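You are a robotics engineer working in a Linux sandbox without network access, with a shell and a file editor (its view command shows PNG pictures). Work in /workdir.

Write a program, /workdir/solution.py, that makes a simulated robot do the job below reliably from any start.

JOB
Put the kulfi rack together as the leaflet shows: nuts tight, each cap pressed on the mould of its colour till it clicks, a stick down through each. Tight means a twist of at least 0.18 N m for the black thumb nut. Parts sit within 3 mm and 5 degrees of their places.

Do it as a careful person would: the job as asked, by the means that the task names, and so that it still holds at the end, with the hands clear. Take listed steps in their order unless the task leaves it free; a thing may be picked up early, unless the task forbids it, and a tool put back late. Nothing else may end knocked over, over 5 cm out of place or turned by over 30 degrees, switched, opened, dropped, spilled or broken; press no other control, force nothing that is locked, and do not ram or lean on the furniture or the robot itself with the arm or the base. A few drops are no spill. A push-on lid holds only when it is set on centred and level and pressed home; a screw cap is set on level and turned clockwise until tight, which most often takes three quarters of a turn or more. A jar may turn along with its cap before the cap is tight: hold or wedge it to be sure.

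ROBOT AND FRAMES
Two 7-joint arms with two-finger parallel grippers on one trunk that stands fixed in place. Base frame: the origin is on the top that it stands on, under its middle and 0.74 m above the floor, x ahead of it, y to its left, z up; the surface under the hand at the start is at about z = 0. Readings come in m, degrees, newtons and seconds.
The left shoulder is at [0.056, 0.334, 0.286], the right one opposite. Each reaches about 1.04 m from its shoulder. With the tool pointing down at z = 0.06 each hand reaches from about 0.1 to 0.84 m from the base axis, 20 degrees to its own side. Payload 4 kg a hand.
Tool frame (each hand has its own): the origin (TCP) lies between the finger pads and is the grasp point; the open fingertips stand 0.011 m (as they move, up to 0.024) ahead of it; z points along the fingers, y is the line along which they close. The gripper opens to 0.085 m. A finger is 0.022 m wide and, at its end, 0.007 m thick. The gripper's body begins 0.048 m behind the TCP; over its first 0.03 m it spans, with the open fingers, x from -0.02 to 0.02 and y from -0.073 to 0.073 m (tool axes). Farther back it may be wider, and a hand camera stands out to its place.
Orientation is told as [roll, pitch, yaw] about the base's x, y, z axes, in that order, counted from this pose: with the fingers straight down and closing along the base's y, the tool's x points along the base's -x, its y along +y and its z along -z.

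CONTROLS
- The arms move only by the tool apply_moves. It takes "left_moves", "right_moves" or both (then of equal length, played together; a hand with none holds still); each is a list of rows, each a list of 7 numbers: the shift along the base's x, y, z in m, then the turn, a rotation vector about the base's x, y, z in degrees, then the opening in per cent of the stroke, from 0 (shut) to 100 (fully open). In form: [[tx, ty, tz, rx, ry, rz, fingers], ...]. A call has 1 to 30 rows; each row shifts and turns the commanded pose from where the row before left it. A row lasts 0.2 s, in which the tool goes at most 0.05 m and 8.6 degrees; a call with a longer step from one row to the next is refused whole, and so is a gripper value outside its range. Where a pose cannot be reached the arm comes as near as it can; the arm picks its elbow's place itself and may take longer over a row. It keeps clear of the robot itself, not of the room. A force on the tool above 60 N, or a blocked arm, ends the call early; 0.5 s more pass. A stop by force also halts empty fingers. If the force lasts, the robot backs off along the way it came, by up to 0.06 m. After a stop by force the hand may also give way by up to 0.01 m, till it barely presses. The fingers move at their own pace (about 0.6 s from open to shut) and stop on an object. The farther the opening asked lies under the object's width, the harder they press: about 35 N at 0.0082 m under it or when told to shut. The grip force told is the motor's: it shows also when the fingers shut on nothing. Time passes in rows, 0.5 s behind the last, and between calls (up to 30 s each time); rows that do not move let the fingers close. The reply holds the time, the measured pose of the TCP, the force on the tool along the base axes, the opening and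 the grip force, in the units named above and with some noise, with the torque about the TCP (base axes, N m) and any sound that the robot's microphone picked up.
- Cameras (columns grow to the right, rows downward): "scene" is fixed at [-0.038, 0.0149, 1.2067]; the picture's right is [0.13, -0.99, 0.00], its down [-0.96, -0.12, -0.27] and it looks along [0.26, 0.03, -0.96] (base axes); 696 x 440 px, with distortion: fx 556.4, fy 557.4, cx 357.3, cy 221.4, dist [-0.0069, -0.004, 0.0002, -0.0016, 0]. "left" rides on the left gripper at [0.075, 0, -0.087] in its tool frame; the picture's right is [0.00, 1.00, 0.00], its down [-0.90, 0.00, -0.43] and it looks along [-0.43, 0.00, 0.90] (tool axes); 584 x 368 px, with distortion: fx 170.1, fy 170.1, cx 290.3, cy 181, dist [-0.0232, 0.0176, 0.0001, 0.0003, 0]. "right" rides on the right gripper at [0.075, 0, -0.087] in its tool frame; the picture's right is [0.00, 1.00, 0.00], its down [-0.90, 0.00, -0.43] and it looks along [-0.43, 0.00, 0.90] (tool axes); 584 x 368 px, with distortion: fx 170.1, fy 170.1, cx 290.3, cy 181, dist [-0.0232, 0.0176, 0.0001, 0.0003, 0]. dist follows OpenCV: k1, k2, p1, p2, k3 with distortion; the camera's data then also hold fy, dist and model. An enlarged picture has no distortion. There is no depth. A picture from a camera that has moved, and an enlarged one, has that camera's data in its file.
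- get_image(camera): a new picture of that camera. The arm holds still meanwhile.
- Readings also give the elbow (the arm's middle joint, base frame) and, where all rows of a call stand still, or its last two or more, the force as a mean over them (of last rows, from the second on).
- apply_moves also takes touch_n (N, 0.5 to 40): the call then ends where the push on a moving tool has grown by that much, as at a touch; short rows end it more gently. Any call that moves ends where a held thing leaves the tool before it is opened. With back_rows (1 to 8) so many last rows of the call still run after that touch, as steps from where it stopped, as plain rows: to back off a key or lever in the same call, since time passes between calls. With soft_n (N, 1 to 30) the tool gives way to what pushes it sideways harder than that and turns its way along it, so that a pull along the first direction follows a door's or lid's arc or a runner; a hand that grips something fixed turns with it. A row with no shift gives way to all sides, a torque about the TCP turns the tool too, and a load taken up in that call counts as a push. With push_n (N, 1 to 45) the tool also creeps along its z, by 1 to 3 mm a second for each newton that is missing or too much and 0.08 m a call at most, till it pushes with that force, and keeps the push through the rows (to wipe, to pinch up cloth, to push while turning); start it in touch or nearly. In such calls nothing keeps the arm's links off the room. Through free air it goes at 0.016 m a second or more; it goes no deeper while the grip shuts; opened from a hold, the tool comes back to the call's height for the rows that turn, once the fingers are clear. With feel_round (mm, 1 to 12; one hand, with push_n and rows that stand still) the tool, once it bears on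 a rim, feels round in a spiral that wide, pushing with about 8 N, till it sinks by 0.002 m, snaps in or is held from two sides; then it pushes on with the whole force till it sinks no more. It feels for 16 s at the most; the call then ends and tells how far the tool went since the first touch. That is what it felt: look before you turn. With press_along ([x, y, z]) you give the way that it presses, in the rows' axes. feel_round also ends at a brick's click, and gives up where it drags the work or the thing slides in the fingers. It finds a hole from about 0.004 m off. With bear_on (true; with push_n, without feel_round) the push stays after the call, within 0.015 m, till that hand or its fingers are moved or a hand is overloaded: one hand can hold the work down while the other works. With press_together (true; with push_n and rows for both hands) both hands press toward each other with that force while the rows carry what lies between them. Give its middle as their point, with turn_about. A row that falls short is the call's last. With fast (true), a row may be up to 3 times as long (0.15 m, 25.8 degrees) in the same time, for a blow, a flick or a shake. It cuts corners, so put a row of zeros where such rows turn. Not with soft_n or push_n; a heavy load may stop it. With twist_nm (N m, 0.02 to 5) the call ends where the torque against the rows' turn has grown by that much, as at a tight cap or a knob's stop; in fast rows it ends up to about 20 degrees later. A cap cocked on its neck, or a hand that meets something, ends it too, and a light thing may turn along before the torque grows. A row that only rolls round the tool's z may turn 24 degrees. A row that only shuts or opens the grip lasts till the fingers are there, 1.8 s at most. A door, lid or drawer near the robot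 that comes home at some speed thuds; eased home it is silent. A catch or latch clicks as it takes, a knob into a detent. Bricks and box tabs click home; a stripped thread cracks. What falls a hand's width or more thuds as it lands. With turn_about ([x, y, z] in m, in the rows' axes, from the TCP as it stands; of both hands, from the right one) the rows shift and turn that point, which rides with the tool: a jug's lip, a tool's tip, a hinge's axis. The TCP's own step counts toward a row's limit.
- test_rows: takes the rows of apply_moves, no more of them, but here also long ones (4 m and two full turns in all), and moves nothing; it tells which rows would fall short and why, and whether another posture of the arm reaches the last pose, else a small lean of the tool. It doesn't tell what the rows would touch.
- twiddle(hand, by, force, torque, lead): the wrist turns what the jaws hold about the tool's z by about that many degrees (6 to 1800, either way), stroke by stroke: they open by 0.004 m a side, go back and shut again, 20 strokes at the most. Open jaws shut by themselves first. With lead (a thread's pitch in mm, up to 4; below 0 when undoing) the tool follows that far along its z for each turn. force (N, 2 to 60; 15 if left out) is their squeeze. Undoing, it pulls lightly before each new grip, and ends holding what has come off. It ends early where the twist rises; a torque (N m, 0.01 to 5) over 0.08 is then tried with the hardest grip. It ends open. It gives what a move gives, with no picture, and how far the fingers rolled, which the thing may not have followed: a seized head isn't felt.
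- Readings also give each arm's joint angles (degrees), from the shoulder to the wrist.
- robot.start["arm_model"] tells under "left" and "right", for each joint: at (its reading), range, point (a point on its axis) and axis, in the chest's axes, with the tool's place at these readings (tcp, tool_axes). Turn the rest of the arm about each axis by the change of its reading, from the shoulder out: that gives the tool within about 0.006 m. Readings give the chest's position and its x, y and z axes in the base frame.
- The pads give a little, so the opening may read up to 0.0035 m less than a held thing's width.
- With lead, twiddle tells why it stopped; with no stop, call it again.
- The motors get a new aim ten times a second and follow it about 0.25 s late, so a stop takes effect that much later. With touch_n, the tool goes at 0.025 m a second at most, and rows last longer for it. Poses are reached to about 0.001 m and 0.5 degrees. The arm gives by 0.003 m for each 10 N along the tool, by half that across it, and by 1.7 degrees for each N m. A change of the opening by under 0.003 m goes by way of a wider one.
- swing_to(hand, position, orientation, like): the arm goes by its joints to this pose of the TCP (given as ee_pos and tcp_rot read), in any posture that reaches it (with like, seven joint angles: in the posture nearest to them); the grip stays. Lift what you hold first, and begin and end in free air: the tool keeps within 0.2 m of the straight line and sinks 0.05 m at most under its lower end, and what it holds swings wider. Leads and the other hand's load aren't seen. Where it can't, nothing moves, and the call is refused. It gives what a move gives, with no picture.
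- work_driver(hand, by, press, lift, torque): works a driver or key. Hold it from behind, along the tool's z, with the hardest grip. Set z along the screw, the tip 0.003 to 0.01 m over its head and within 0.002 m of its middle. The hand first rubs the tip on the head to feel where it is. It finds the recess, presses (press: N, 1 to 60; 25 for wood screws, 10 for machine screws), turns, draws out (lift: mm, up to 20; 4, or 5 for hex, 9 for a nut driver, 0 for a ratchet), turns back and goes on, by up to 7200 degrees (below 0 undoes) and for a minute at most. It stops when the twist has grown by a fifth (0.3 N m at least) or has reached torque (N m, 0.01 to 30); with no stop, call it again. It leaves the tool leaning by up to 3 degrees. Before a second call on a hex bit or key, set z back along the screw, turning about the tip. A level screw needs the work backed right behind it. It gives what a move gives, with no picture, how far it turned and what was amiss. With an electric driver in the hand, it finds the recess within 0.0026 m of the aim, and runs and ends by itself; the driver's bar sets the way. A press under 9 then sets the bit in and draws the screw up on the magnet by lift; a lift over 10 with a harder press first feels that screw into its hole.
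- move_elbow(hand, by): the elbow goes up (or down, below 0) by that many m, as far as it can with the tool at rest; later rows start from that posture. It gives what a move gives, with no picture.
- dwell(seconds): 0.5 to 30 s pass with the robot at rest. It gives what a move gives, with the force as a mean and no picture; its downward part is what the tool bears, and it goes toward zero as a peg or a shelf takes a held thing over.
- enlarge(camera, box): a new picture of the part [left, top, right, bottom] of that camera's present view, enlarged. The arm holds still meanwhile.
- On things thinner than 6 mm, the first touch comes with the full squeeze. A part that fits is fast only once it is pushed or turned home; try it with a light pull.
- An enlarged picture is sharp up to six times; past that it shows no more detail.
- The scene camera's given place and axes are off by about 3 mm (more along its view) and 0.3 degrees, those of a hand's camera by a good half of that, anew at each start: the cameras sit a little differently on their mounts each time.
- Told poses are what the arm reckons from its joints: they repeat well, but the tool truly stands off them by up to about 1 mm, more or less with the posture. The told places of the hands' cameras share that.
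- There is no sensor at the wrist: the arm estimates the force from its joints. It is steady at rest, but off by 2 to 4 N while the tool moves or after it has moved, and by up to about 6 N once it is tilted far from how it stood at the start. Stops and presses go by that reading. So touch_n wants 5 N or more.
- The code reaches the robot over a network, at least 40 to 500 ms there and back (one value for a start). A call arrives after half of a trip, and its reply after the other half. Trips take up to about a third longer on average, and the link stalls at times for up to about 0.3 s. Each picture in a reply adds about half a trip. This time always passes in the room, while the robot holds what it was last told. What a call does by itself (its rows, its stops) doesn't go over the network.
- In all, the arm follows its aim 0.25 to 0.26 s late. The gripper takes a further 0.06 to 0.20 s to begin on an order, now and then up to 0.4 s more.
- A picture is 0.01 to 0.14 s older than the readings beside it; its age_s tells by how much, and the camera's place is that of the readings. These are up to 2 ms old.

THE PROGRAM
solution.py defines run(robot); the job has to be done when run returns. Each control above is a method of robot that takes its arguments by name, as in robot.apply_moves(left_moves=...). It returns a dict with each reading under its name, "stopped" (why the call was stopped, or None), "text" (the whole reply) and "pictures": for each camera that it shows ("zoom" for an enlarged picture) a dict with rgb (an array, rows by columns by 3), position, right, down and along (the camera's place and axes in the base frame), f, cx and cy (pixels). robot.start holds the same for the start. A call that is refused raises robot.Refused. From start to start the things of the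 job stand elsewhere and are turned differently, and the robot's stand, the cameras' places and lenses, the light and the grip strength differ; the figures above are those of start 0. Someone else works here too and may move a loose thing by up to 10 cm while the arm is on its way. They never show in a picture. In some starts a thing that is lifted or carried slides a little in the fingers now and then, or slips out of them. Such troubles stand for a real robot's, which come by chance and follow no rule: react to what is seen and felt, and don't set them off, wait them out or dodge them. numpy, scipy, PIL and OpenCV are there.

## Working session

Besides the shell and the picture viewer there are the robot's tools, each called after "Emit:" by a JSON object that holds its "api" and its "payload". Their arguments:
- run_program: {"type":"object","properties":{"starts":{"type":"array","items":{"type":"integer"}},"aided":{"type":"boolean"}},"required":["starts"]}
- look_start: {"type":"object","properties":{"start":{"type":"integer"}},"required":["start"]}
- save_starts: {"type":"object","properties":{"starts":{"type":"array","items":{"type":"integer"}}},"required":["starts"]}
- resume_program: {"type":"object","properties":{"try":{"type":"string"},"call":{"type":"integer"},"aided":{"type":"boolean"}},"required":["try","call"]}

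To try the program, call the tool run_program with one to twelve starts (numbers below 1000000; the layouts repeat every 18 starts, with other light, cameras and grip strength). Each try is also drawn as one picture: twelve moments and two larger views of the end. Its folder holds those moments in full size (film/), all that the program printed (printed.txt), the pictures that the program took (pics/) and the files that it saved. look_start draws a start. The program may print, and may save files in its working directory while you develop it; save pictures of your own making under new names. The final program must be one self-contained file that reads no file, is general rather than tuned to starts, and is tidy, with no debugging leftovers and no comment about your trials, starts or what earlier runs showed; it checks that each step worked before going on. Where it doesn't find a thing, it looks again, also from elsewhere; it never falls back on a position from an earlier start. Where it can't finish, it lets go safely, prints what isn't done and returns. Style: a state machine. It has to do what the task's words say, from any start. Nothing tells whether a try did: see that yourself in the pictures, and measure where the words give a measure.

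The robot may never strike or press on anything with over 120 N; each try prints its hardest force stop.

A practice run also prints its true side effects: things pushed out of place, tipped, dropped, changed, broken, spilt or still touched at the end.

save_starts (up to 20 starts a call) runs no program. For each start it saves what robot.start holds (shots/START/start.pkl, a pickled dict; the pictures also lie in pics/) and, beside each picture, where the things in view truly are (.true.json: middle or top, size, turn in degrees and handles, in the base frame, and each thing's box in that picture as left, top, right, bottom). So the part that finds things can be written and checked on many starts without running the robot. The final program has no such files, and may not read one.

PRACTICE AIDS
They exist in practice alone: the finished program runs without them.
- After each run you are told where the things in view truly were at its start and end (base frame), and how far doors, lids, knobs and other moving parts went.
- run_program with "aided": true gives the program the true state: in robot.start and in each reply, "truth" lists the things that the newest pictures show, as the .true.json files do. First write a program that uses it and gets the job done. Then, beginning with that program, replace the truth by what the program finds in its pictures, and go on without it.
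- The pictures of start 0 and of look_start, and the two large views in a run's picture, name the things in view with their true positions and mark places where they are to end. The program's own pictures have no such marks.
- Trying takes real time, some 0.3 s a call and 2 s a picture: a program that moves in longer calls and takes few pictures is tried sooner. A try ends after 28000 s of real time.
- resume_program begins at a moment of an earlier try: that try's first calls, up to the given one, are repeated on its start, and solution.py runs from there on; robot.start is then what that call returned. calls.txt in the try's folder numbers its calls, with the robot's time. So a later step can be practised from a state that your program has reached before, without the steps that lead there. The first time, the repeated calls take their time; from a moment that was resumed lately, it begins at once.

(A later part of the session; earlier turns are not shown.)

Emit:
{"api": "run_program", "payload": {"starts": [48,49,50,51,52,53,54,55,56,57,58,59]}}

```text
start 48: the program ran to its end; ended at 937 s after 569 calls; force stops 0; side effects: none; picture: runs/035_start48/film.png
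truly, at the start (base frame, m): kulfi rack base middle [0.354, -0.027, 0.031], turned -91.0 degrees; holed guide middle [0.284, -0.347, 0.022], turned -92.0 degrees; pink kulfi mould middle [0.103, 0.219, 0.035], turned 70.0 degrees; bamboo stick middle [0.363, -0.24, 0.069], turned -92.0 degrees; green kulfi mould middle [0.364, 0.514, 0.035], turned 15.0 degrees; bamboo stick middle [0.361, -0.28, 0.069], turned -92.0 degrees; orange kulfi mould middle [0.278, 0.32, 0.039], turned 176.0 degrees; bamboo stick middle [0.36, -0.32, 0.069], turned -92.0 degrees; blue kulfi mould middle [0.265, 0.102, 0.035], turned -6.0 degrees; bamboo stick middle [0.358, -0.36, 0.069], turned -92.0 degrees; black thumb nut middle [0.272, -0.148, 0.009], turned -59.0 degrees; black thumb nut middle [0.2, -0.393, 0.009], turned -13.0 degrees; pink mould cap middle [0.304, 0.245, 0.016], turned -8.0 degrees; green mould cap middle [0.508, 0.238, 0.012], turned -62.0 degrees; orange mould cap middle [0.592, 0.387, 0.012], turned -23.0 degrees; blue mould cap middle [0.186, 0.266, 0.012], turned 166.0 degrees
truly, at the end (base frame, m): kulfi rack base middle [0.353, -0.027, 0.031], turned -91.0 degrees; holed guide middle [0.353, -0.026, 0.051], turned -91.0 degrees; pink kulfi mould middle [0.354, 0.061, 0.043], turned 61.0 degrees; bamboo stick middle [0.354, 0.061, 0.077], turned -94.0 degrees; green kulfi mould middle [0.353, 0.003, 0.043], turned -77.0 degrees; bamboo stick middle [0.353, 0.003, 0.077], turned -87.0 degrees; orange kulfi mould middle [0.352, -0.055, 0.043], turned 169.0 degrees; bamboo stick middle [0.352, -0.055, 0.077], turned -89.0 degrees; blue kulfi mould middle [0.352, -0.113, 0.043], turned -16.0 degrees; bamboo stick middle [0.352, -0.113, 0.077], turned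 -64.0 degrees; black thumb nut middle [0.354, 0.098, 0.062], turned -22.0 degrees; black thumb nut middle [0.351, -0.152, 0.062], turned -19.0 degrees; pink mould cap middle [0.354, 0.061, 0.082], turned -15.0 degrees; green mould cap middle [0.353, 0.003, 0.082], turned -84.0 degrees; orange mould cap middle [0.352, -0.055, 0.082], turned -40.0 degrees; blue mould cap middle [0.352, -0.113, 0.082], turned 138.0 degrees
[303s #143] reach: the second nut is not where it was expected
The kulfi rack is put together.
t 937.2 calls 569 cpu 91

start 49: the program ran to its end; ended at 1174 s after 617 calls; force stops 0; side effects: none; picture: runs/035_start49/film.png
truly, at the start (base frame, m): kulfi rack base middle [0.359, -0.13, 0.031], turned -90.0 degrees; holed guide middle [0.275, -0.45, 0.022], turned -90.0 degrees; pink kulfi mould middle [0.264, -0.075, 0.035], turned 131.0 degrees; bamboo stick middle [0.349, -0.34, 0.069], turned -90.0 degrees; green kulfi mould middle [0.551, 0.289, 0.035], turned -100.0 degrees; bamboo stick middle [0.349, -0.38, 0.069], turned -90.0 degrees; orange kulfi mould middle [0.419, 0.061, 0.039], turned 25.0 degrees; bamboo stick middle [0.35, -0.42, 0.069], turned -90.0 degrees; blue kulfi mould middle [0.309, 0.278, 0.039], turned -47.0 degrees; bamboo stick middle [0.349, -0.46, 0.069], turned -90.0 degrees; black thumb nut middle [0.272, -0.252, 0.009], turned 100.0 degrees; black thumb nut middle [0.457, -0.669, 0.009], turned 34.0 degrees; pink mould cap middle [0.12, 0.128, 0.012], turned -88.0 degrees; green mould cap middle [0.211, 0.006, 0.012], turned 12.0 degrees; orange mould cap middle [0.297, 0.101, 0.016], turned -10.0 degrees; blue mould cap middle [0.188, 0.361, 0.012], turned 50.0 degrees
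truly, at the end (base frame, m): kulfi rack base middle [0.357, -0.13, 0.031], turned -91.0 degrees; holed guide middle [0.357, -0.129, 0.051], turned -90.0 degrees; pink kulfi mould middle [0.358, -0.042, 0.043], turned 130.0 degrees; bamboo stick middle [0.358, -0.043, 0.077], turned -94.0 degrees; green kulfi mould middle [0.357, -0.101, 0.043], turned -160.0 degrees; bamboo stick middle [0.357, -0.101, 0.077], turned -104.0 degrees; orange kulfi mould middle [0.357, -0.159, 0.043], turned 26.0 degrees; bamboo stick middle [0.357, -0.158, 0.077], turned -110.0 degrees; blue kulfi mould middle [0.356, -0.217, 0.043], turned -45.0 degrees; bamboo stick middle [0.356, -0.218, 0.077], turned -53.0 degrees; black thumb nut middle [0.358, -0.005, 0.062], turned 135.0 degrees; black thumb nut middle [0.355, -0.255, 0.062], turned 128.0 degrees; pink mould cap middle [0.358, -0.042, 0.082], turned -114.0 degrees; green mould cap middle [0.357, -0.101, 0.082], turned 7.0 degrees; orange mould cap middle [0.357, -0.159, 0.082], turned -64.0 degrees; blue mould cap middle [0.356, -0.217, 0.082], turned -17.0 degrees
[291s #127] verify: the first nut does not sit in its place
[874s #437] aim: the right arm was stopped: stopped in row 4 (right hand): the held thing left the tool; the commanded pose is now the measured one
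The kulfi rack is put together.
t 1174.0 calls 617 cpu 107

start 50: the program ran to its end; ended at 1028 s after 598 calls; force stops 0; side effects: none; picture: runs/035_start50/film.png
truly, at the start (base frame, m): kulfi rack base middle [0.398, -0.144, 0.031], turned -89.0 degrees; holed guide middle [0.275, -0.45, 0.022], turned -90.0 degrees; pink kulfi mould middle [0.295, 0.168, 0.039], turned 140.0 degrees; bamboo stick middle [0.349, -0.34, 0.069], turned -90.0 degrees; green kulfi mould middle [0.396, 0.387, 0.035], turned 164.0 degrees; bamboo stick middle [0.349, -0.38, 0.069], turned -90.0 degrees; orange kulfi mould middle [0.141, 0.214, 0.035], turned 112.0 degrees; bamboo stick middle [0.35, -0.42, 0.069], turned -90.0 degrees; blue kulfi mould middle [0.378, 0.151, 0.039], turned -74.0 degrees; bamboo stick middle [0.349, -0.46, 0.069], turned -90.0 degrees; black thumb nut middle [0.499, -0.493, 0.009], turned 158.0 degrees; black thumb nut middle [0.483, -0.383, 0.009], turned -75.0 degrees; pink mould cap middle [0.285, -0.092, 0.012], turned -122.0 degrees; green mould cap middle [0.168, -0.239, 0.012], turned -127.0 degrees; orange mould cap middle [0.098, 0.117, 0.012], turned -144.0 degrees; blue mould cap middle [0.272, 0.393, 0.012], turned -104.0 degrees
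truly, at the end (base frame, m): kulfi rack base middle [0.402, -0.137, 0.031], turned -91.0 degrees; holed guide middle [0.403, -0.137, 0.051], turned -91.0 degrees; pink kulfi mould middle [0.405, -0.049, 0.043], turned 125.0 degrees; bamboo stick middle [0.405, -0.05, 0.077], turned -109.0 degrees; green kulfi mould middle [0.403, -0.108, 0.043], turned 109.0 degrees; bamboo stick middle [0.404, -0.107, 0.077], turned -99.0 degrees; bamboo stick middle [0.403, -0.166, 0.077], turned -111.0 degrees; blue kulfi mould middle [0.402, -0.224, 0.043], turned -76.0 degrees; bamboo stick middle [0.402, -0.224, 0.077], turned -53.0 degrees; black thumb nut middle [0.4, -0.262, 0.062], turned -144.0 degrees; black thumb nut middle [0.404, -0.012, 0.062], turned 5.0 degrees; pink mould cap middle [0.405, -0.049, 0.082], turned -133.0 degrees; green mould cap middle [0.403, -0.108, 0.082], turned -130.0 degrees; orange mould cap middle [0.403, -0.165, 0.082], turned 177.0 degrees; blue mould cap middle [0.402, -0.224, 0.082], turned -156.0 degrees; folded yellow t-shirt middle [0.184, -0.859, 0.03], turned -89.0 degrees
[415s #198] verify: the second nut does not sit in its place
[801s #428] reach: the orange cap is not where it was expected
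The kulfi rack is put together.
t 1027.7 calls 598 cpu 95

start 51: the program ran to its end; ended at 870 s after 550 calls; force stops 0; side effects: none; picture: runs/035_start51/film.png
truly, at the start (base frame, m): kulfi rack base middle [0.334, -0.085, 0.031], turned -99.0 degrees; holed guide middle [0.238, -0.404, 0.022], turned -92.0 degrees; pink kulfi mould middle [0.243, 0.247, 0.039], turned -29.0 degrees; bamboo stick middle [0.316, -0.297, 0.069], turned -92.0 degrees; green kulfi mould middle [0.303, 0.45, 0.035], turned -132.0 degrees; bamboo stick middle [0.314, -0.337, 0.069], turned -92.0 degrees; orange kulfi mould middle [0.447, 0.238, 0.035], turned 175.0 degrees; bamboo stick middle [0.316, -0.378, 0.069], turned -92.0 degrees; blue kulfi mould middle [0.37, 0.319, 0.039], turned -15.0 degrees; bamboo stick middle [0.311, -0.417, 0.069], turned -92.0 degrees; black thumb nut middle [0.444, -0.401, 0.009], turned -157.0 degrees; pink mould cap middle [0.071, 0.235, 0.012], turned -47.0 degrees; green mould cap middle [0.088, -0.183, 0.012], turned -38.0 degrees; orange mould cap middle [0.153, 0.39, 0.012], turned -171.0 degrees; blue mould cap middle [0.184, 0.044, 0.012], turned 25.0 degrees; leaflet middle [0.566, -0.063, 0.133], turned -95.0 degrees
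truly, at the end (base frame, m): kulfi rack base middle [0.33, -0.086, 0.031], turned -100.0 degrees; holed guide middle [0.331, -0.085, 0.051], turned 80.0 degrees; pink kulfi mould middle [0.345, 0.0, 0.043], turned -41.0 degrees; bamboo stick middle [0.346, 0.001, 0.077], turned -96.0 degrees; green kulfi mould middle [0.335, -0.057, 0.043], turned 140.0 degrees; bamboo stick middle [0.335, -0.057, 0.077], turned -98.0 degrees; orange kulfi mould middle [0.325, -0.114, 0.043], turned 120.0 degrees; bamboo stick middle [0.326, -0.114, 0.077], turned -100.0 degrees; blue kulfi mould middle [0.316, -0.171, 0.043], turned -61.0 degrees; bamboo stick middle [0.316, -0.172, 0.077], turned -42.0 degrees; black thumb nut middle [0.351, 0.038, 0.062], turned -51.0 degrees; black thumb nut middle [0.309, -0.209, 0.062], turned -31.0 degrees; pink mould cap middle [0.345, 0.0, 0.082], turned -34.0 degrees; green mould cap middle [0.335, -0.057, 0.082], turned -42.0 degrees; orange mould cap middle [0.325, -0.114, 0.082], turned -165.0 degrees; blue mould cap middle [0.316, -0.171, 0.082], turned 3.0 degrees
The kulfi rack is put together.
t 870.0 calls 550 cpu 78

start 52: the program ran to its end; ended at 978 s after 596 calls; force stops 0; side effects: none; picture: runs/035_start52/film.png
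truly, at the start (base frame, m): kulfi rack base middle [0.306, -0.111, 0.031], turned -129.0 degrees; holed guide middle [0.275, -0.44, 0.022], turned -89.0 degrees; pink kulfi mould middle [0.417, 0.084, 0.039], turned 144.0 degrees; bamboo stick middle [0.347, -0.328, 0.069], turned -89.0 degrees; green kulfi mould middle [0.226, 0.341, 0.035], turned -23.0 degrees; bamboo stick middle [0.347, -0.368, 0.069], turned -89.0 degrees; orange kulfi mould middle [0.507, 0.287, 0.035], turned 164.0 degrees; bamboo stick middle [0.352, -0.409, 0.069], turned -89.0 degrees; blue kulfi mould middle [0.349, 0.306, 0.039], turned -118.0 degrees; bamboo stick middle [0.349, -0.448, 0.069], turned -89.0 degrees; black thumb nut middle [0.144, -0.307, 0.009], turned -55.0 degrees; black thumb nut middle [0.463, -0.658, 0.009], turned 123.0 degrees; pink mould cap middle [0.501, 0.178, 0.012], turned 43.0 degrees; green mould cap middle [0.285, 0.128, 0.016], turned -81.0 degrees; orange mould cap middle [0.187, 0.087, 0.012], turned 131.0 degrees; blue mould cap middle [0.392, 0.393, 0.012], turned -162.0 degrees
truly, at the end (base frame, m): kulfi rack base middle [0.305, -0.108, 0.031], turned -129.0 degrees; holed guide middle [0.304, -0.107, 0.051], turned 51.0 degrees; pink kulfi mould middle [0.359, -0.039, 0.043], turned 100.0 degrees; bamboo stick middle [0.359, -0.04, 0.077], turned -90.0 degrees; green kulfi mould middle [0.323, -0.085, 0.043], turned -44.0 degrees; bamboo stick middle [0.323, -0.085, 0.077], turned 0.0 degrees; orange kulfi mould middle [0.286, -0.129, 0.043], turned 89.0 degrees; bamboo stick middle [0.287, -0.129, 0.077], turned -101.0 degrees; blue kulfi mould middle [0.249, -0.174, 0.043], turned 163.0 degrees; bamboo stick middle [0.249, -0.174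, 0.077], turned -35.0 degrees; black thumb nut middle [0.384, -0.011, 0.062], turned -144.0 degrees; black thumb nut middle [0.225, -0.204, 0.062], turned -126.0 degrees; pink mould cap middle [0.359, -0.039, 0.082], turned 18.0 degrees; green mould cap middle [0.323, -0.085, 0.082], turned -84.0 degrees; orange mould cap middle [0.286, -0.129, 0.082], turned 112.0 degrees; blue mould cap middle [0.249, -0.174, 0.082], turned 130.0 degrees
[706s #392] reach: the green cap is not where it was expected
The kulfi rack is put together.
t 977.5 calls 596 cpu 87

start 53: the program ran to its end; ended at 947 s after 615 calls; force stops 0; side effects: none; picture: runs/035_start53/film.png
truly, at the start (base frame, m): kulfi rack base middle [0.265, -0.175, 0.031], turned 121.0 degrees; holed guide middle [0.225, -0.5, 0.022], turned -90.0 degrees; pink kulfi mould middle [0.456, 0.094, 0.035], turned 5.0 degrees; bamboo stick middle [0.299, -0.389, 0.069], turned -90.0 degrees; green kulfi mould middle [0.231, 0.246, 0.039], turned -89.0 degrees; bamboo stick middle [0.299, -0.43, 0.069], turned -90.0 degrees; orange kulfi mould middle [0.132, 0.136, 0.035], turned -88.0 degrees; bamboo stick middle [0.302, -0.47, 0.069], turned -90.0 degrees; blue kulfi mould middle [0.324, 0.229, 0.039], turned 71.0 degrees; bamboo stick middle [0.299, -0.51, 0.069], turned -90.0 degrees; black thumb nut middle [0.439, -0.52, 0.009], turned -8.0 degrees; black thumb nut middle [0.357, -0.462, 0.013], turned 72.0 degrees; pink mould cap middle [0.043, 0.214, 0.012], turned 12.0 degrees; green mould cap middle [0.266, 0.02, 0.016], turned 18.0 degrees; orange mould cap middle [0.448, 0.174, 0.012], turned -114.0 degrees; blue mould cap middle [0.294, 0.145, 0.016], turned -117.0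 degrees
truly, at the end (base frame, m): kulfi rack base middle [0.263, -0.172, 0.031], turned 121.0 degrees; holed guide middle [0.262, -0.171, 0.051], turned -60.0 degrees; pink kulfi mould middle [0.217, -0.097, 0.043], turned -23.0 degrees; bamboo stick middle [0.218, -0.096, 0.077], turned -19.0 degrees; green kulfi mould middle [0.247, -0.147, 0.043], turned -78.0 degrees; bamboo stick middle [0.247, -0.146, 0.077], turned -35.0 degrees; orange kulfi mould middle [0.276, -0.197, 0.043], turned -81.0 degrees; bamboo stick middle [0.276, -0.196, 0.077], turned -118.0 degrees; blue kulfi mould middle [0.305, -0.247, 0.043], turned 39.0 degrees; bamboo stick middle [0.305, -0.246, 0.077], turned -84.0 degrees; black thumb nut middle [0.326, -0.279, 0.062], turned 35.0 degrees; black thumb nut middle [0.199, -0.064, 0.062], turned -162.0 degrees; pink mould cap middle [0.218, -0.096, 0.082], turned 105.0 degrees; green mould cap middle [0.247, -0.147, 0.082], turned 10.0 degrees; orange mould cap middle [0.276, -0.197, 0.082], turned -133.0 degrees; blue mould cap middle [0.305, -0.247, 0.082], turned -151.0 degrees
[608s #360] reach: the green cap is not where it was expected
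[742s #458] carry: the stick for the pink cap is not in the fingers
[883s #573] carry: the stick for the blue cap is not in the fingers
The kulfi rack is put together.
t 947.5 calls 615 cpu 121

start 54: the program ran to its end; ended at 850 s after 558 calls; force stops 0; side effects: none; picture: runs/035_start54/film.png
truly, at the start (base frame, m): kulfi rack base middle [0.194, -0.028, 0.031], turned -66.0 degrees; holed guide middle [0.275, -0.35, 0.022], turned -90.0 degrees; pink kulfi mould middle [0.378, 0.309, 0.039], turned 41.0 degrees; bamboo stick middle [0.349, -0.24, 0.069], turned -90.0 degrees; green kulfi mould middle [0.491, 0.211, 0.035], turned -60.0 degrees; bamboo stick middle [0.349, -0.28, 0.069], turned -90.0 degrees; orange kulfi mould middle [0.32, 0.174, 0.039], turned -134.0 degrees; bamboo stick middle [0.353, -0.32, 0.069], turned -90.0 degrees; blue kulfi mould middle [0.509, 0.343, 0.035], turned 102.0 degrees; bamboo stick middle [0.349, -0.359, 0.069], turned -90.0 degrees; black thumb nut middle [0.491, -0.551, 0.009], turned 94.0 degrees; black thumb nut middle [0.161, -0.285, 0.009], turned -124.0 degrees; pink mould cap middle [0.196, 0.457, 0.012], turned 95.0 degrees; green mould cap middle [0.351, 0.036, 0.012], turned -75.0 degrees; orange mould cap middle [0.16, 0.162, 0.012], turned -177.0 degrees; blue mould cap middle [0.146, 0.271, 0.012], turned 78.0 degrees
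truly, at the end (base frame, m): kulfi rack base middle [0.196, -0.027, 0.031], turned -67.0 degrees; holed guide middle [0.196, -0.027, 0.051], turned -67.0 degrees; pink kulfi mould middle [0.162, 0.052, 0.043], turned -16.0 degrees; bamboo stick middle [0.162, 0.052, 0.077], turned -65.0 degrees; green kulfi mould middle [0.185, -0.001, 0.043], turned -105.0 degrees; bamboo stick middle [0.184, -0.001, 0.077], turned -77.0 degrees; orange kulfi mould middle [0.207, -0.054, 0.043], turned -163.0 degrees; bamboo stick middle [0.208, -0.054, 0.077], turned -72.0 degrees; blue kulfi mould middle [0.23, -0.108, 0.043], turned 51.0 degrees; bamboo stick middle [0.23, -0.107, 0.077], turned -51.0 degrees; black thumb nut middle [0.245, -0.142, 0.062], turned -147.0 degrees; black thumb nut middle [0.147, 0.088, 0.062], turned -56.0 degrees; pink mould cap middle [0.162, 0.052, 0.082], turned 0.0 degrees; green mould cap middle [0.185, -0.001, 0.082], turned -62.0 degrees; orange mould cap middle [0.207, -0.054, 0.082], turned -176.0 degrees; blue mould cap middle [0.23, -0.108, 0.082], turned 112.0 degrees
The kulfi rack is put together.
t 849.8 calls 558 cpu 72

start 55: the program ran to its end; ended at 1273 s after 691 calls; force stops 0; side effects: none; picture: runs/035_start55/film.png
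truly, at the start (base frame, m): kulfi rack base middle [0.387, 0.063, 0.031], turned 92.0 degrees; holed guide middle [0.267, -0.255, 0.022], turned -90.0 degrees; pink kulfi mould middle [0.317, 0.47, 0.039], turned -119.0 degrees; bamboo stick middle [0.342, -0.145, 0.069], turned -90.0 degrees; green kulfi mould middle [0.143, 0.389, 0.035], turned 10.0 degrees; bamboo stick middle [0.342, -0.185, 0.069], turned -90.0 degrees; orange kulfi mould middle [0.282, 0.199, 0.035], turned -111.0 degrees; bamboo stick middle [0.345, -0.226, 0.069], turned -90.0 degrees; blue kulfi mould middle [0.171, 0.304, 0.035], turned 13.0 degrees; bamboo stick middle [0.341, -0.265, 0.069], turned -90.0 degrees; black thumb nut middle [0.393, -0.258, 0.013], turned 92.0 degrees; black thumb nut middle [0.501, -0.286, 0.009], turned 9.0 degrees; pink mould cap middle [0.186, 0.211, 0.012], turned 94.0 degrees; green mould cap middle [0.178, 0.532, 0.012], turned -45.0 degrees; orange mould cap middle [0.558, 0.509, 0.012], turned 19.0 degrees; blue mould cap middle [0.236, 0.084, 0.012], turned 125.0 degrees
truly, at the end (base frame, m): kulfi rack base middle [0.387, 0.069, 0.031], turned 91.0 degrees; holed guide middle [0.387, 0.068, 0.051], turned -89.0 degrees; pink kulfi mould middle [0.386, 0.155, 0.043], turned 168.0 degrees; bamboo stick middle [0.386, 0.155, 0.077], turned -71.0 degrees; green kulfi mould middle [0.387, 0.098, 0.043], turned 25.0 degrees; bamboo stick middle [0.387, 0.098, 0.077], turned -90.0 degrees; orange kulfi mould middle [0.388, 0.04, 0.043], turned -128.0 degrees; bamboo stick middle [0.388, 0.04, 0.077], turned -101.0 degrees; blue kulfi mould middle [0.388, -0.019, 0.043], turned 39.0 degrees; bamboo stick middle [0.387, -0.019, 0.077], turned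 -73.0 degrees; black thumb nut middle [0.385, 0.194, 0.062], turned -136.0 degrees; black thumb nut middle [0.388, -0.056, 0.062], turned 85.0 degrees; pink mould cap middle [0.386, 0.155, 0.082], turned 90.0 degrees; green mould cap middle [0.387, 0.098, 0.082], turned -120.0 degrees; orange mould cap middle [0.388, 0.04, 0.082], turned -38.0 degrees; blue mould cap middle [0.388, -0.019, 0.082], turned 131.0 degrees
[345s #156] verify: the first nut does not sit in its place
[504s #226] verify: the first nut does not sit in its place
The kulfi rack is put together.
t 1272.5 calls 691 cpu 112

start 56: the program ran to its end; ended at 871 s after 551 calls; force stops 0; side effects: none; picture: runs/035_start56/film.png
truly, at the start (base frame, m): kulfi rack base middle [0.303, -0.084, 0.031], turned -93.0 degrees; holed guide middle [0.215, -0.399, 0.022], turned -95.0 degrees; pink kulfi mould middle [0.351, 0.238, 0.039], turned 32.0 degrees; bamboo stick middle [0.298, -0.295, 0.069], turned -95.0 degrees; green kulfi mould middle [0.462, 0.182, 0.035], turned -173.0 degrees; bamboo stick middle [0.295, -0.335, 0.069], turned -95.0 degrees; orange kulfi mould middle [0.201, -0.022, 0.035], turned -121.0 degrees; bamboo stick middle [0.295, -0.376, 0.069], turned -95.0 degrees; blue kulfi mould middle [0.113, 0.131, 0.035], turned 171.0 degrees; bamboo stick middle [0.288, -0.415, 0.069], turned -95.0 degrees; black thumb nut middle [0.294, -0.526, 0.013], turned 28.0 degrees; black thumb nut middle [0.457, -0.492, 0.009], turned -179.0 degrees; pink mould cap middle [0.072, 0.224, 0.012], turned 21.0 degrees; green mould cap middle [0.237, 0.195, 0.016], turned -149.0 degrees; orange mould cap middle [0.24, 0.421, 0.012], turned -57.0 degrees; blue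 mould cap middle [0.55, 0.268, 0.012], turned -37.0 degrees
truly, at the end (base frame, m): kulfi rack base middle [0.301, -0.081, 0.031], turned -93.0 degrees; holed guide middle [0.301, -0.08, 0.051], turned -93.0 degrees; pink kulfi mould middle [0.306, 0.006, 0.043], turned 7.0 degrees; bamboo stick middle [0.305, 0.006, 0.077], turned -86.0 degrees; green kulfi mould middle [0.302, -0.052, 0.043], turned -158.0 degrees; bamboo stick middle [0.302, -0.052, 0.077], turned -88.0 degrees; orange kulfi mould middle [0.299, -0.109, 0.043], turned -128.0 degrees; bamboo stick middle [0.299, -0.109, 0.077], turned -71.0 degrees; bamboo stick middle [0.296, -0.167, 0.077], turned -61.0 degrees; black thumb nut middle [0.293, -0.206, 0.062], turned 135.0 degrees; black thumb nut middle [0.308, 0.044, 0.062], turned -88.0 degrees; pink mould cap middle [0.306, 0.006, 0.082], turned 116.0 degrees; green mould cap middle [0.302, -0.052, 0.082], turned -152.0 degrees; orange mould cap middle [0.299, -0.109, 0.082], turned -45.0 degrees; blue mould cap middle [0.296, -0.167, 0.082], turned -48.0 degrees; folded yellow t-shirt middle [0.134, -0.809, 0.03], turned -89.0 degrees
[254s #121] screw: the right arm was stopped: stopped in row 9 (right hand): the held thing left the tool; the commanded pose is now the measured one
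The kulfi rack is put together.
t 870.5 calls 551 cpu 77

start 57: the program ran to its end; ended at 3319 s after 1181 calls; force stops 0; side effects: none; picture: runs/035_start57/film.png
truly, at the start (base frame, m): kulfi rack base middle [0.328, 0.217, 0.031], turned -77.0 degrees; holed guide middle [0.225, -0.1, 0.022], turned -90.0 degrees; pink kulfi mould middle [0.12, 0.431, 0.035], turned -75.0 degrees; bamboo stick middle [0.299, 0.01, 0.069], turned -90.0 degrees; green kulfi mould middle [0.453, 0.534, 0.035], turned 56.0 degrees; bamboo stick middle [0.299, -0.03, 0.069], turned -90.0 degrees; orange kulfi mould middle [0.162, 0.242, 0.035], turned -113.0 degrees; bamboo stick middle [0.3, -0.07, 0.069], turned -90.0 degrees; blue kulfi mould middle [0.207, 0.53, 0.039], turned -84.0 degrees; bamboo stick middle [0.299, -0.11, 0.069], turned -90.0 degrees; black thumb nut middle [0.452, -0.095, 0.009], turned 18.0 degrees; black thumb nut middle [0.426, -0.246, 0.009], turned -161.0 degrees; pink mould cap middle [0.443, 0.739, 0.012], turned 147.0 degrees; green mould cap middle [0.196, 0.35, 0.012], turned -15.0 degrees; orange mould cap middle [0.325, 0.488, 0.016], turned -122.0 degrees; blue mould cap middle [0.072, 0.636, 0.012], turned 127.0 degrees
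truly, at the end (base frame, m): kulfi rack base middle [0.369, 0.265, 0.031], turned -41.0 degrees; holed guide middle [0.368, 0.266, 0.051], turned -41.0 degrees; pink kulfi mould middle [0.12, 0.431, 0.035], turned -75.0 degrees; bamboo stick middle [0.299, 0.01, 0.069], turned -90.0 degrees; green kulfi mould middle [0.453, 0.534, 0.035], turned 56.0 degrees; bamboo stick middle [0.299, -0.03, 0.069], turned -90.0 degrees; orange kulfi mould middle [0.162, 0.242, 0.035], turned -113.0 degrees; bamboo stick middle [0.301, -0.07, 0.069], turned -90.0 degrees; blue kulfi mould middle [0.207, 0.53, 0.039], turned -84.0 degrees; bamboo stick middle [0.299, -0.11, 0.069], turned -90.0 degrees; black thumb nut middle [0.275, 0.347, 0.062], turned 108.0 degrees; black thumb nut middle [0.426, -0.246, 0.009], turned -161.0 degrees; pink mould cap middle [0.443, 0.739, 0.012], turned 147.0 degrees; green mould cap middle [0.196, 0.35, 0.012], turned -15.0 degrees; orange mould cap middle [0.325, 0.488, 0.016], turned -122.0 degrees; blue mould cap middle [0.072, 0.636, 0.012], turned 127.0 degrees
[316s #133] verify: the first nut does not sit in its place
[534s #218] verify: the first nut does not sit in its place
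[758s #299] verify: the first nut does not sit in its place
[966s #377] verify: the first nut does not sit in its place
[1279s #471] verify: the first nut does not sit in its place
[1615s #578] verify: the first nut does not sit in its place
[1938s #681] verify: the first nut does not sit in its place
[2372s #859] verify: the first nut does not sit in its place
[2634s #939] release: the right arm fell short
[2713s #968] carry: the left arm was stopped: stopped in row 12 (left hand): the held thing left the tool; the commanded pose is now the measured one
[2779s #990] screw: the left arm was stopped: stopped in row 8 (left hand): the held thing left the tool; the commanded pose is now the measured one
[3155s #1117] tighten: the right arm was stopped: stopped in row 3 (right hand): the held thing left the tool; the commanded pose is now the measured one
[3294s #1172] grasp: the right arm was stopped: stopped in row 3 (right hand): the held thing left the tool; the commanded pose is now the measured one
Not done: first nut, second nut, pink mould, green mould, orange mould, blue mould, pink cap, green cap, orange cap, blue cap, stick for the pink cap, stick for the green cap, stick for the orange cap, stick for the blue cap
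t 3319.3 calls 1181 cpu 797

start 58: the program ran to its end; ended at 1161 s after 626 calls; force stops 0; side effects: none; picture: runs/035_start58/film.png
truly, at the start (base frame, m): kulfi rack base middle [0.149, -0.125, 0.031], turned -91.0 degrees; holed guide middle [0.231, -0.441, 0.022], turned -92.0 degrees; pink kulfi mould middle [0.172, 0.168, 0.035], turned 34.0 degrees; bamboo stick middle [0.31, -0.334, 0.069], turned -92.0 degrees; green kulfi mould middle [0.252, 0.166, 0.039], turned 105.0 degrees; bamboo stick middle [0.308, -0.374, 0.069], turned -92.0 degrees; orange kulfi mould middle [0.444, 0.18, 0.035], turned -33.0 degrees; bamboo stick middle [0.31, -0.415, 0.069], turned -92.0 degrees; blue kulfi mould middle [0.239, 0.245, 0.039], turned -17.0 degrees; bamboo stick middle [0.305, -0.454, 0.069], turned -92.0 degrees; black thumb nut middle [0.326, -0.555, 0.013], turned -58.0 degrees; black thumb nut middle [0.304, -0.643, 0.009], turned -140.0 degrees; pink mould cap middle [0.417, 0.321, 0.012], turned 77.0 degrees; green mould cap middle [0.321, -0.144, 0.012], turned 155.0 degrees; orange mould cap middle [0.233, 0.402, 0.012], turned 37.0 degrees; blue mould cap middle [0.248, 0.005, 0.012], turned -7.0 degrees
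truly, at the end (base frame, m): kulfi rack base middle [0.148, -0.126, 0.031], turned -91.0 degrees; holed guide middle [0.147, -0.127, 0.051], turned 89.0 degrees; pink kulfi mould middle [0.148, -0.04, 0.043], turned 23.0 degrees; bamboo stick middle [0.148, -0.041, 0.077], turned -83.0 degrees; green kulfi mould middle [0.148, -0.098, 0.043], turned 82.0 degrees; bamboo stick middle [0.149, -0.098, 0.077], turned -85.0 degrees; orange kulfi mould middle [0.147, -0.155, 0.043], turned -88.0 degrees; bamboo stick middle [0.147, -0.155, 0.077], turned -44.0 degrees; blue kulfi mould middle [0.146, -0.214, 0.043], turned -39.0 degrees; bamboo stick middle [0.146, -0.213, 0.077], turned -74.0 degrees; black thumb nut middle [0.151, -0.002, 0.062], turned 101.0 degrees; black thumb nut middle [0.145, -0.251, 0.062], turned -10.0 degrees; pink mould cap middle [0.148, -0.04, 0.082], turned 14.0 degrees; green mould cap middle [0.148, -0.098, 0.082], turned 143.0 degrees; orange mould cap middle [0.147, -0.155, 0.082], turned 38.0 degrees; blue mould cap middle [0.146, -0.214, 0.082], turned -4.0 degrees
The kulfi rack is put together.
t 1161.0 calls 626 cpu 99

start 59: the program ran to its end; ended at 1013 s after 512 calls; force stops 0; side effects: none; picture: runs/035_start59/film.png
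truly, at the start (base frame, m): kulfi rack base middle [0.313, 0.079, 0.031], turned -180.0 degrees; holed guide middle [0.275, -0.357, 0.022], turned -86.0 degrees; pink kulfi mould middle [0.496, 0.239, 0.035], turned 57.0 degrees; bamboo stick middle [0.341, -0.241, 0.069], turned -86.0 degrees; green kulfi mould middle [0.127, 0.195, 0.035], turned -125.0 degrees; bamboo stick middle [0.344, -0.281, 0.069], turned -86.0 degrees; orange kulfi mould middle [0.399, -0.072, 0.035], turned 126.0 degrees; bamboo stick middle [0.348, -0.321, 0.069], turned -86.0 degrees; blue kulfi mould middle [0.5, 0.341, 0.035], turned -101.0 degrees; bamboo stick middle [0.35, -0.361, 0.069], turned -86.0 degrees; black thumb nut middle [0.265, -0.163, 0.009], turned 165.0 degrees; black thumb nut middle [0.409, -0.363, 0.013], turned 28.0 degrees; pink mould cap middle [0.339, 0.386, 0.016], turned 144.0 degrees; green mould cap middle [0.166, 0.356, 0.012], turned -130.0 degrees; orange mould cap middle [0.353, 0.51, 0.012], turned 67.0 degrees; blue mould cap middle [0.199, -0.048, 0.012], turned -52.0 degrees
truly, at the end (base frame, m): kulfi rack base middle [0.311, 0.079, 0.031], turned 180.0 degrees; holed guide middle [0.311, 0.079, 0.051], turned 180.0 degrees; pink kulfi mould middle [0.398, 0.078, 0.043], turned 38.0 degrees; bamboo stick middle [0.341, -0.241, 0.069], turned -86.0 degrees; green kulfi mould middle [0.341, 0.079, 0.043], turned -147.0 degrees; bamboo stick middle [0.344, -0.281, 0.069], turned -86.0 degrees; orange kulfi mould middle [0.283, 0.08, 0.043], turned 128.0 degrees; bamboo stick middle [0.349, -0.321, 0.069], turned -86.0 degrees; blue kulfi mould middle [0.225, 0.08, 0.043], turned -134.0 degrees; bamboo stick middle [0.35, -0.361, 0.069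], turned -86.0 degrees; black thumb nut middle [0.436, 0.078, 0.062], turned -163.0 degrees; black thumb nut middle [0.186, 0.08, 0.062], turned -55.0 degrees; pink mould cap middle [0.398, 0.078, 0.082], turned 106.0 degrees; green mould cap middle [0.341, 0.079, 0.082], turned -133.0 degrees; orange mould cap middle [0.353, 0.51, 0.012], turned 67.0 degrees; blue mould cap middle [0.199, -0.048, 0.012], turned -52.0 degrees
[387s #166] reach: the second nut is not where it was expected
Not done: orange cap, blue cap, stick for the pink cap, stick for the green cap, stick for the orange cap, stick for the blue cap
t 1012.5 calls 512 cpu 122
```

```bash
cd /workdir && cat dev/l.sh dev/s.sh dev/r.py dev/v.py; dev/l.sh 035_start57 60 140 260 | cut -c1-250
```

```text
#!/bin/bash
# dev/l.sh run from to : compact log between call numbers
awk -v a=$2 -v b=$3 '{ if (match($0,/#[0-9]+/)) n=substr($0,RSTART+1,RLENGTH-1)+0; if (n>=a && n<=b) print }' runs/*$1/log.txt | grep -v "review took 0" | sed -e 's/  */ /g' -e 's/bamboo//g; s/kulfi rack base//; s/stopped in row.*asked.*/STOP/; s/stopped in row.*as was.*/STOP/; s/apply_moves//; s/heard None//; s/black thumb//; s/kulfi//' | cut -c1-${4:-190}
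#!/bin/bash
# dev/s.sh run from to : recovery-level log
dev/l.sh $1 $2 $3 400 | grep -E "SETBACK|examine|plan |SURVEY|review [A-Z]|SLIP|COLLECT|RESULT" | sed -E -e "s/\{'left.*//; s/([0-9])\.[0-9]*( |\])/\1\2/g; s/ yaw (-?[0-9]+) tilt / y\1 t/g; s/\*\* COLLECT.*'centre': (\[[^]]*\]).*/TRUE \1/; s/\[ /[/g; s/ \]/]/g" | cut -c1-${4:-150}
# helpers for recorded runs
exec(open('/workdir/dev/v.py').read())
import io,zlib,json,os,base64
NM={v:k for k,v in list(globals().items()) if isinstance(v,Shape)}
def fp(p): return f"{np.round(p.p*1000,1)} yaw {p.yaw:.1f} tilt {p.tilt:.1f}"
class _U(pickle.Unpickler):
    def persistent_load(s,n): return globals()[n]
class Run:
    def __init__(s,d):
        s.d=glob.glob(f'/workdir/runs/*{d}')[-1]; s.calls={}; s.states=[]; f=open(s.d+'/rec.pkl','rb'); s.pic={}
        pics=sorted(glob.glob(s.d+'/pics/*_zoom.png'),key=lambda p:int(os.path.basename(p).split('_')[0]))
        while True:
            try: n,name,kw,r=pickle.load(f)
            except Exception: break
            if name=='STATE': s.states.append((n,kw,r)); continue
            s.calls[n]=(name,kw,r)
            if name=='enlarge' and 'refused' not in r and len(s.pic)<len(pics): s.pic[n]=pics[len(s.pic)]
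    def readings(s,n):
        while 'left_ee_pos' not in s.calls[n][2]: n-=1
        return s.calls[n][2]
    def state(s,n):
        k,name,b=[x for x in s.states if x[0]<=n][-1]; d,arms=_U(io.BytesIO(zlib.decompress(b))).load(); d['arms']=arms; d['step']=name; d['n']=k; return d
    def picture(s,n): return dict(s.calls[n][2]['pictures']['zoom'],rgb=cv2.imread(s.pic[n])[...,::-1])
    def side(s,n):
        kw=s.calls[n][1]; return kw.get('camera') or kw.get('hand') or ('left' if 'left_moves' in kw else 'right')
    def tool(s,n): return tool_pose(s.readings(n),s.side(n))
    def view(s,n,off=None):
        h=s.side(n); off=s.state(max(n,12))['arms'][h]['eye_offset'] if off is None else off
        return View(s.picture(n),h,Pose(s.tool(n).R@off)).without(robot_solids(s.readings(n),h))
    def truth(s,n):
        T=s.calls[n][2].get('truth') or []; return T['things'] if isinstance(T,dict) else T
    def show(s,a,b):
        for n in range(a,b+1):
            name,kw,r=s.calls[n]; h=s.side(n)
            if name=='enlarge': print(n,'enlarge'); continue
            if 'refused' in r: print(n,name,r); continue
            rows=np.array(kw.get(h+'_moves',[[0]*7]))
            print(n,h[0],len(rows),(rows[:,:3].sum(0)*1e3).round(1),rows[:,3:6].sum(0).round(),round(rows[-1,6]),'->',fp(tool_pose(r,h)),np.round(r[h+'_joint angles']).astype(int),'F',r[h+'_contact_force'],r[h+'_width'],[l[:260] for l in r['text'].split('\n') if not l.startswith(('left','right','chest','t:'))] or '')
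import glob,pickle,time,sys
for f in sorted(glob.glob('/workdir/src/*.py')): exec(compile(open(f).read(),f,'exec'))
np.set_printoptions(precision=4,suppress=True,linewidth=200)
def load(f,off=None,cover=True):
    p=pickle.load(open(f,'rb')); st=p['state']
    cam=min(SIDES,key=lambda s:norm(tool_pose(st,s)(EYE.p)-p['position']))
    if p['position'][2]>.8: cam='scene'
    corr=Pose() if cam=='scene' or off is None else Pose(tool_pose(st,cam).R@off[cam])
    v=View(p,cam,corr).without(robot_solids(st,cam) if cover else ()); v.p=p; v.cam=cam; return v
def draw(view,items,scale=1,others=()):
    im=cv2.resize(np.uint8(view.rgb*255*(0.6+0.4*view.clear[...,None])+(1-view.clear[...,None])*[0,0,50]),None,fx=scale,fy=scale,interpolation=cv2.INTER_CUBIC)
    for t,pose in items:
        for v,pts,out in visible_edges(t,pose,[view],[o for o in others if o is not t]):
            for u in (v.project(pts)+.5)*scale-.5: cv2.circle(im,tuple(int(round(x)) for x in u),0,(255,0,0) if t.look not in('pink','orange') else (0,255,255),-1)
    return im
def save(ims,n=3,f='/workdir/dev/g.png'):
    h=max(i.shape[0] for i in ims); w=max(i.shape[1] for i in ims); W=np.zeros((h*((len(ims)+n-1)//n),w*min(n,len(ims)),3),np.uint8)
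    for k,i in enumerate(ims): W[k//n*h:k//n*h+i.shape[0],k%n*w:k%n*w+i.shape[1]]=i
    cv2.imwrite(f,W[...,::-1])
def offsets(d):
    off={}
    for h in SIDES:
        ps=[pickle.load(open(f'/workdir/runs/{d}/f_{h}100_{s}.pkl','rb')) for s in(-1,1)]
        off[h]=-fit(Thing(pads(ps[0]['state'][h+'_width']),'dark'),Pose(),[View(p,h,tool_pose(p['state'],h).inverse) for p in ps],(6,6,6),(0,0,0)).pose.p
    return off
def ortho(v,frame,z,hx,hy,res=.5,tick=20):
    xs=np.arange(-hx,hx,res); ys=np.arange(hy,-hy,-res); G=np.stack([*np.meshgrid(xs,ys),np.full((len(ys),len(xs)),z)],-1)*MM
    im=np.uint8(v.read(v.rgb,v.project(frame(G)))**.8*255).copy()
    for x in range(-hx//tick*tick,hx,tick):
        cv2.putText(im,str(x),(int((x+hx)/res),10),0,.33,(255,255,0))
        for y in range(-hy//tick*tick,hy,tick): cv2.drawMarker(im,(int((x+hx)/res),int((hy-y)/res)),(255,0,0),cv2.MARKER_CROSS,5)
    for y in range(-hy//tick*tick,hy,tick): cv2.putText(im,str(y),(0,int((hy-y)/res)),0,.33,(255,255,0))
    return im
 #65 fit NUT black (8, 8, 1) s 0.54 n 99 d [-1.2 -0. 0.1] [452.1 -95.3 0.2] yaw 0.0 tilt 0.0 
 #65 fit NUT black (10, 10, 10) s 0.56 n 99 d [-0.9 -0.4 1.5] [452.1 -95.6 1.6] yaw -0.2 tilt 1.9 
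 #66  {'touch_n': 12} -> [451.2 -95.5 57. ] yaw 137.8 tilt 179.5 F [1.7, 0.2, 1.6] w 0.0415 g 0.1 q3 -35.3  stop 
 #67 fit NUT black (8, 8, 1) s 0.54 n 99 d [-0.4 0.2 0.2] [451.7 -95.2 0.4] yaw 0.0 tilt 0.0 
 #67 fit NUT black (10, 10, 10) s 0.58 n 99 d [ 0.3 -0.4 1.6] [452.3 -95.8 1.8] yaw -0.1 tilt 0.8 
 #70  {'touch_n': 7} -> [452. -94.4 31.8] yaw 137.8 tilt 179.7 F [0.0, 1.7, 0.7] w 0.0415 g 0.1 q3 -34.3  stop 
[169s #71] GRASP first nut
[172s #73] CARRY first nut
[178s #75] AIM first nut
 #76 fit NUT black (4, 2.5, 1) s 0.62 n 59 d [0.4 0.1 0.5] [299.3 338.1 114.3] yaw -104.0 tilt 0.1 
 #76 fit NUT black (12, 2.5, 14) s 0.69 n 57 d [0.6 0.8 1.6] [299.5 338.8 115.4] yaw -104.0 tilt 0.1 
 #77 fit RACK bright (8, 8, 3) s 0.68 n 335 d [ 1.8 0.5 -1.4] [328.4 217.2 -1. ] yaw -77.1 tilt 0.0 
 #78  {'touch_n': 12} -> [299.9 339. 111.5] yaw -104.1 tilt 179.6 F [1.4, 0.9, -1.0] w 0.026 g 42.0 q3 -11.0  stop 
 #79 fit NUT black (4, 2.5, 1) s 0.70 n 59 d [0. 0.9 0.2] [300.2 339.9 80.4] yaw -104.1 tilt 0.1 
 #79 fit NUT black (12, 2.5, 14) s 0.70 n 58 d [0.1 1.2 0.5] [300.3 340.2 80.8] yaw -104.1 tilt 0.3 
 #80 fit RACK bright (8, 8, 3) s 0.67 n 262 d [ 0.1 -0.1 -0.3] [328.5 217.1 -1.3] yaw -77.0 tilt 0.0 
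[181s #80] INSERT first nut
 #86  {'touch_n': 7} -> [300.2 338. 90.8] yaw -104.1 tilt 179.5 F [2.9, 2.1, 1.9] w 0.026 g 42.4 q3 -9.3  stop STOP
[189s #86] SCREW first nut
 #87  {'push_n': 5, 'turn_about': [0.00037522777569914956, 0.0009760602682233888, -0.03111609492962239]} -> [299.9 338.6 90.3] yaw 135.7 tilt 179.3 F [1.4, -1.4, 3.8] w 0.026 g 41.9 q3 -42.2  stop 
 #90  {'twist_nm': 0.46} -> [300. 339.4 90.9] yaw 45.7 tilt 179.4 F [-0.1, 0.0, 0.1] w 0.026 g 15.9 q3 -81.4  stop 
 #93  {'twist_nm': 0.46} -> [301.1 339.7 90.8] yaw 45.8 tilt 179.3 F [2.4, 2.9, 0.3] w 0.026 g 16.0 q3 -77.0  stop 
 #96  {'twist_nm': 0.46} -> [300.8 339.6 89.8] yaw 46.0 tilt 179.4 F [1.4, 0.4, 0.0] w 0.026 g 16.4 q3 -80.3  stop 
 #99  {'twist_nm': 0.46} -> [300.3 339.9 89.3] yaw 45.8 tilt 179.8 F [0.8, 1.6, -0.3] w 0.026 g 16.5 q3 -78.2  stop 
 #102  {'twist_nm': 0.46} -> [300.8 339.8 88.4] yaw 45.7 tilt 179.4 F [0.0, 0.2, -0.9] w 0.026 g 16.1 q3 -77.6  stop 
 #105  {'twist_nm': 0.46} -> [302.1 339.9 88.4] yaw 45.8 tilt 179.5 F [-2.2, 4.6, 1.4] w 0.0255 g 15.9 q3 -83.9  stop 
 #108  {'twist_nm': 0.46} -> [300.8 339.9 87.3] yaw 45.5 tilt 179.6 F [-0.2, 4.7, -0.2] w 0.0255 g 15.9 q3 -76.5  stop 
 #111  {'twist_nm': 0.46} -> [300.5 340. 87.6] yaw 45.9 tilt 179.3 F [0.6, 3.1, -0.1] w 0.0253 g 15.8 q3 -82.7  stop 
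 #114  {'twist_nm': 0.46} -> [301.4 339.4 85.9] yaw 46.0 tilt 179.2 F [2.2, 2.8, 1.1] w 0.0253 g 16.4 q3 -82.6  stop 
 #117  {'twist_nm': 0.46} -> [300.3 339.8 86.9] yaw 45.9 tilt 179.4 F [-0.7, 3.1, 1.7] w 0.0255 g 17.5 q3 -84.0  stop 
 #120  {'twist_nm': 0.46} -> [300.4 339.8 86.1] yaw 64.0 tilt 179.5 F [-0.9, 3.1, -1.7] w 0.0253 g 15.8 q3 -72.9  stop STOP
[297s #120] TIGHTEN first nut
 #123  {'twist_nm': 0.23} -> [300.3 339.5 86.1] yaw -106.6 tilt 179.8 F [0.3, 2.8, -0.2] w 0.0253 g 41.5 q3 -4.2  stop STOP
 #124  {'twist_nm': 0.46} -> [300.3 339.5 86.1] yaw -111.7 tilt 179.7 F [-0.7, 2.2, -0.2] w 0.0253 g 40.5 q3 -5.3  stop STOP
 #127  {'twist_nm': 0.23} -> [300.1 339. 86.1] yaw -105.2 tilt 179.8 F [1.4, 1.4, 0.0] w 0.0253 g 41.5 q3 -3.1  stop STOP
 #128  {'twist_nm': 0.46} -> [300. 339.1 86.1] yaw -108.3 tilt 179.8 F [1.8, 2.5, 0.5] w 0.0253 g 40.9 q3 -3.7  stop STOP
[313s #129] RELEASE first nut
[316s #131] VERIFY first nut
 #133 fit RACK bright (8, 8, 3) s 0.72 n 341 d [-0.3 1.5 0.1] [328.1 218.5 -1.3] yaw -77.4 tilt 0.0 
 #133 fit NUT black (8, 8, 1) s 0.49 n 99 d [-0.5 -0.9 0.2] [300.3 339.6 52. ] yaw -77.4 tilt 0.0 
 #133 fit NUT black (10, 10, 10) s 0.64 n 99 d [0.3 1.2 4.9] [301.1 341.4 56.7] yaw -77.6 tilt 1.6 
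 !! SETBACK the first nut does not sit in its place {'left': [-4.8, 6.4, -2.9, 135.8, 1.0, 37.6, -74.9], 'right': [-68.8, 15.6, -4.1, 103.6, 1.2, 61.3, -1.2]}
[316s #133] RECOVER first nut
[319s #136] CHOOSE first nut
[319s #136] INSPECT first nut
```

```bash
cd /workdir && tail -60 runs/035_start59/log.txt | cut -c1-220
```

```text
[744s #372] INSERT pink cap
    #374 apply_moves {'touch_n': 7} -> [398.4  78.6 108.9] yaw 142.3 tilt 179.9 F [-0.4, 0.0, 1.7] w 0.0185 g 31.3 q3 -27.9 heard snap stop stopped in row 9 (left hand): the force on the tool changed by as much as was as
[748s #374] PRESS pink cap
    #375 apply_moves {'push_n': 12, 'press_along': [0, 0, -1]} -> [398.6  78.1 108.6] yaw 142.3 tilt 179.7 F [-1.6, 0.8, 11.6] w 0.0185 g 30.9 q3 -27.7 heard None stop 
[750s #375] RELEASE pink cap
[752s #377] VERIFY pink cap
[752s #377] CHOOSE green cap
    plan 4.3s right cost 5.2 w 0.018000000000000002 pick [169.8 355.6  39.1] yaw 141.0 tilt 170.0 place [342.8  77.8 109.5] yaw 138.1 tilt 169.9 spot None
[752s #377] REACH green cap
    review CAP orange MISSING
    review took 0.1
      #383 fit CAP green (8, 8, 1) s 0.67 n 235 d [ 0.3 -0.3  0.4] [168.  357.    0.3] yaw -0.0 tilt 0.0 
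      #383 fit CAP green (10, 10, 10) s 0.70 n 235 d [ 0.3 -0.3  1.4] [168.  357.    1.4] yaw 0.0 tilt 0.1 
    #384 apply_moves {'touch_n': 12} -> [169.5 356.4  64.3] yaw 141.0 tilt 169.7 F [2.4, 0.5, -0.7] w 0.0344 g 0.1 q3 -19.9 heard None stop 
      #385 fit CAP green (8, 8, 1) s 0.66 n 235 d [-0.   0.2  0.2] [168.  357.2   0.5] yaw -0.0 tilt 0.0 
      #385 fit CAP green (10, 10, 10) s 0.67 n 235 d [0.1 0.1 0.6] [168.2 357.1   0.9] yaw -0.2 tilt 0.4 
    #387 apply_moves {'touch_n': 7} -> [169.4 355.   39.8] yaw 141.4 tilt 170.1 F [-0.3, 0.9, -0.3] w 0.0344 g 0.0 q3 -19.3 heard None stop 
[781s #389] GRASP green cap
[784s #391] CARRY green cap
[786s #392] AIM green cap
      #393 fit CAP green (4, 2.5, 1) s 0.61 n 164 d [ 0.7 -0.1  0.3] [341.5  79.6 129.8] yaw 138.3 tilt 0.2 
      #393 fit CAP green (12, 2.5, 14) s 0.59 n 162 d [ 0.8 -0.3  0.7] [341.7  79.5 130.2] yaw 138.3 tilt 0.4 
      #394 fit RACK bright (8, 8, 3) s 0.68 n 436 d [ 1.4 -0.   0.5] [313.1  79.8   0.9] yaw 179.4 tilt 0.1 
    #395 apply_moves {'touch_n': 12} -> [343.6  77.4 136.1] yaw 138.1 tilt 169.6 F [0.9, -2.2, -0.2] w 0.0185 g 29.6 q3 -24.4 heard None stop 
      #396 fit CAP green (4, 2.5, 1) s 0.59 n 162 d [-0.6  0.2  0.4] [341.5  79.7  97.2] yaw 138.2 tilt 0.3 
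      #396 fit CAP green (12, 2.5, 14) s 0.61 n 162 d [-0.5  0.1  0.8] [341.7  79.6  97.6] yaw 138.2 tilt 0.2 
      #397 fit RACK bright (8, 8, 3) s 0.69 n 343 d [-0.2 -0.7  0.4] [313.   79.1   1.3] yaw 179.4 tilt 0.1 
[789s #397] INSERT green cap
    #400 apply_moves {'touch_n': 7} -> [344.1  77.2 109.9] yaw 138.2 tilt 169.7 F [0.1, -1.0, 5.3] w 0.0185 g 29.8 q3 -23.4 heard snap stop 
[794s #400] PRESS green cap
    #401 apply_moves {'push_n': 12, 'press_along': [0, 0, -1]} -> [344.4  77.5 109.7] yaw 138.2 tilt 169.6 F [-1.0, -2.0, 11.9] w 0.0185 g 29.9 q3 -23.4 heard None stop 
[796s #401] RELEASE green cap
[799s #403] VERIFY green cap
[799s #403] CHOOSE orange cap
[799s #403] SURVEY orange cap
    #412 move_elbow  -> [300.2 -11.  250.3] yaw -90.2 tilt 180.0 F [1.2, -0.6, -1.2] w 0.0848 g 0.1 q3 -145.0 heard None stop 
    #415 swing_to  -> [ 220.1 -679.3  230.1] yaw 114.9 tilt 179.8 F [1.0, -0.1, -0.8] w 0.0848 g 0.0 q3 0.2 heard None stop 
    review CAP orange MISSING
    review took 2.1
[845s #426] CHOOSE orange cap
[845s #426] INSPECT orange cap
    #434 examine 4v lead [ 230. -798.   12.] 12s NOTHING
[854s #434] CHOOSE orange cap
[854s #434] SURVEY orange cap
    review CAP orange MISSING
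    review took 2.2
[906s #458] CHOOSE orange cap
[906s #458] INSPECT orange cap
    #466 examine 4v lead [ 107. -815.   12.] 12s NOTHING
[916s #466] CHOOSE orange cap
[916s #466] SURVEY orange cap
    review CAP orange MISSING
    review took 1.5
[970s #488] CHOOSE orange cap
[970s #488] SURVEY orange cap
    review CAP orange MISSING
    review took 2.0
[1012s #512] CHOOSE orange cap
[1012s #512] SURVEY orange cap
[1012s #512] FINISH orange cap
```

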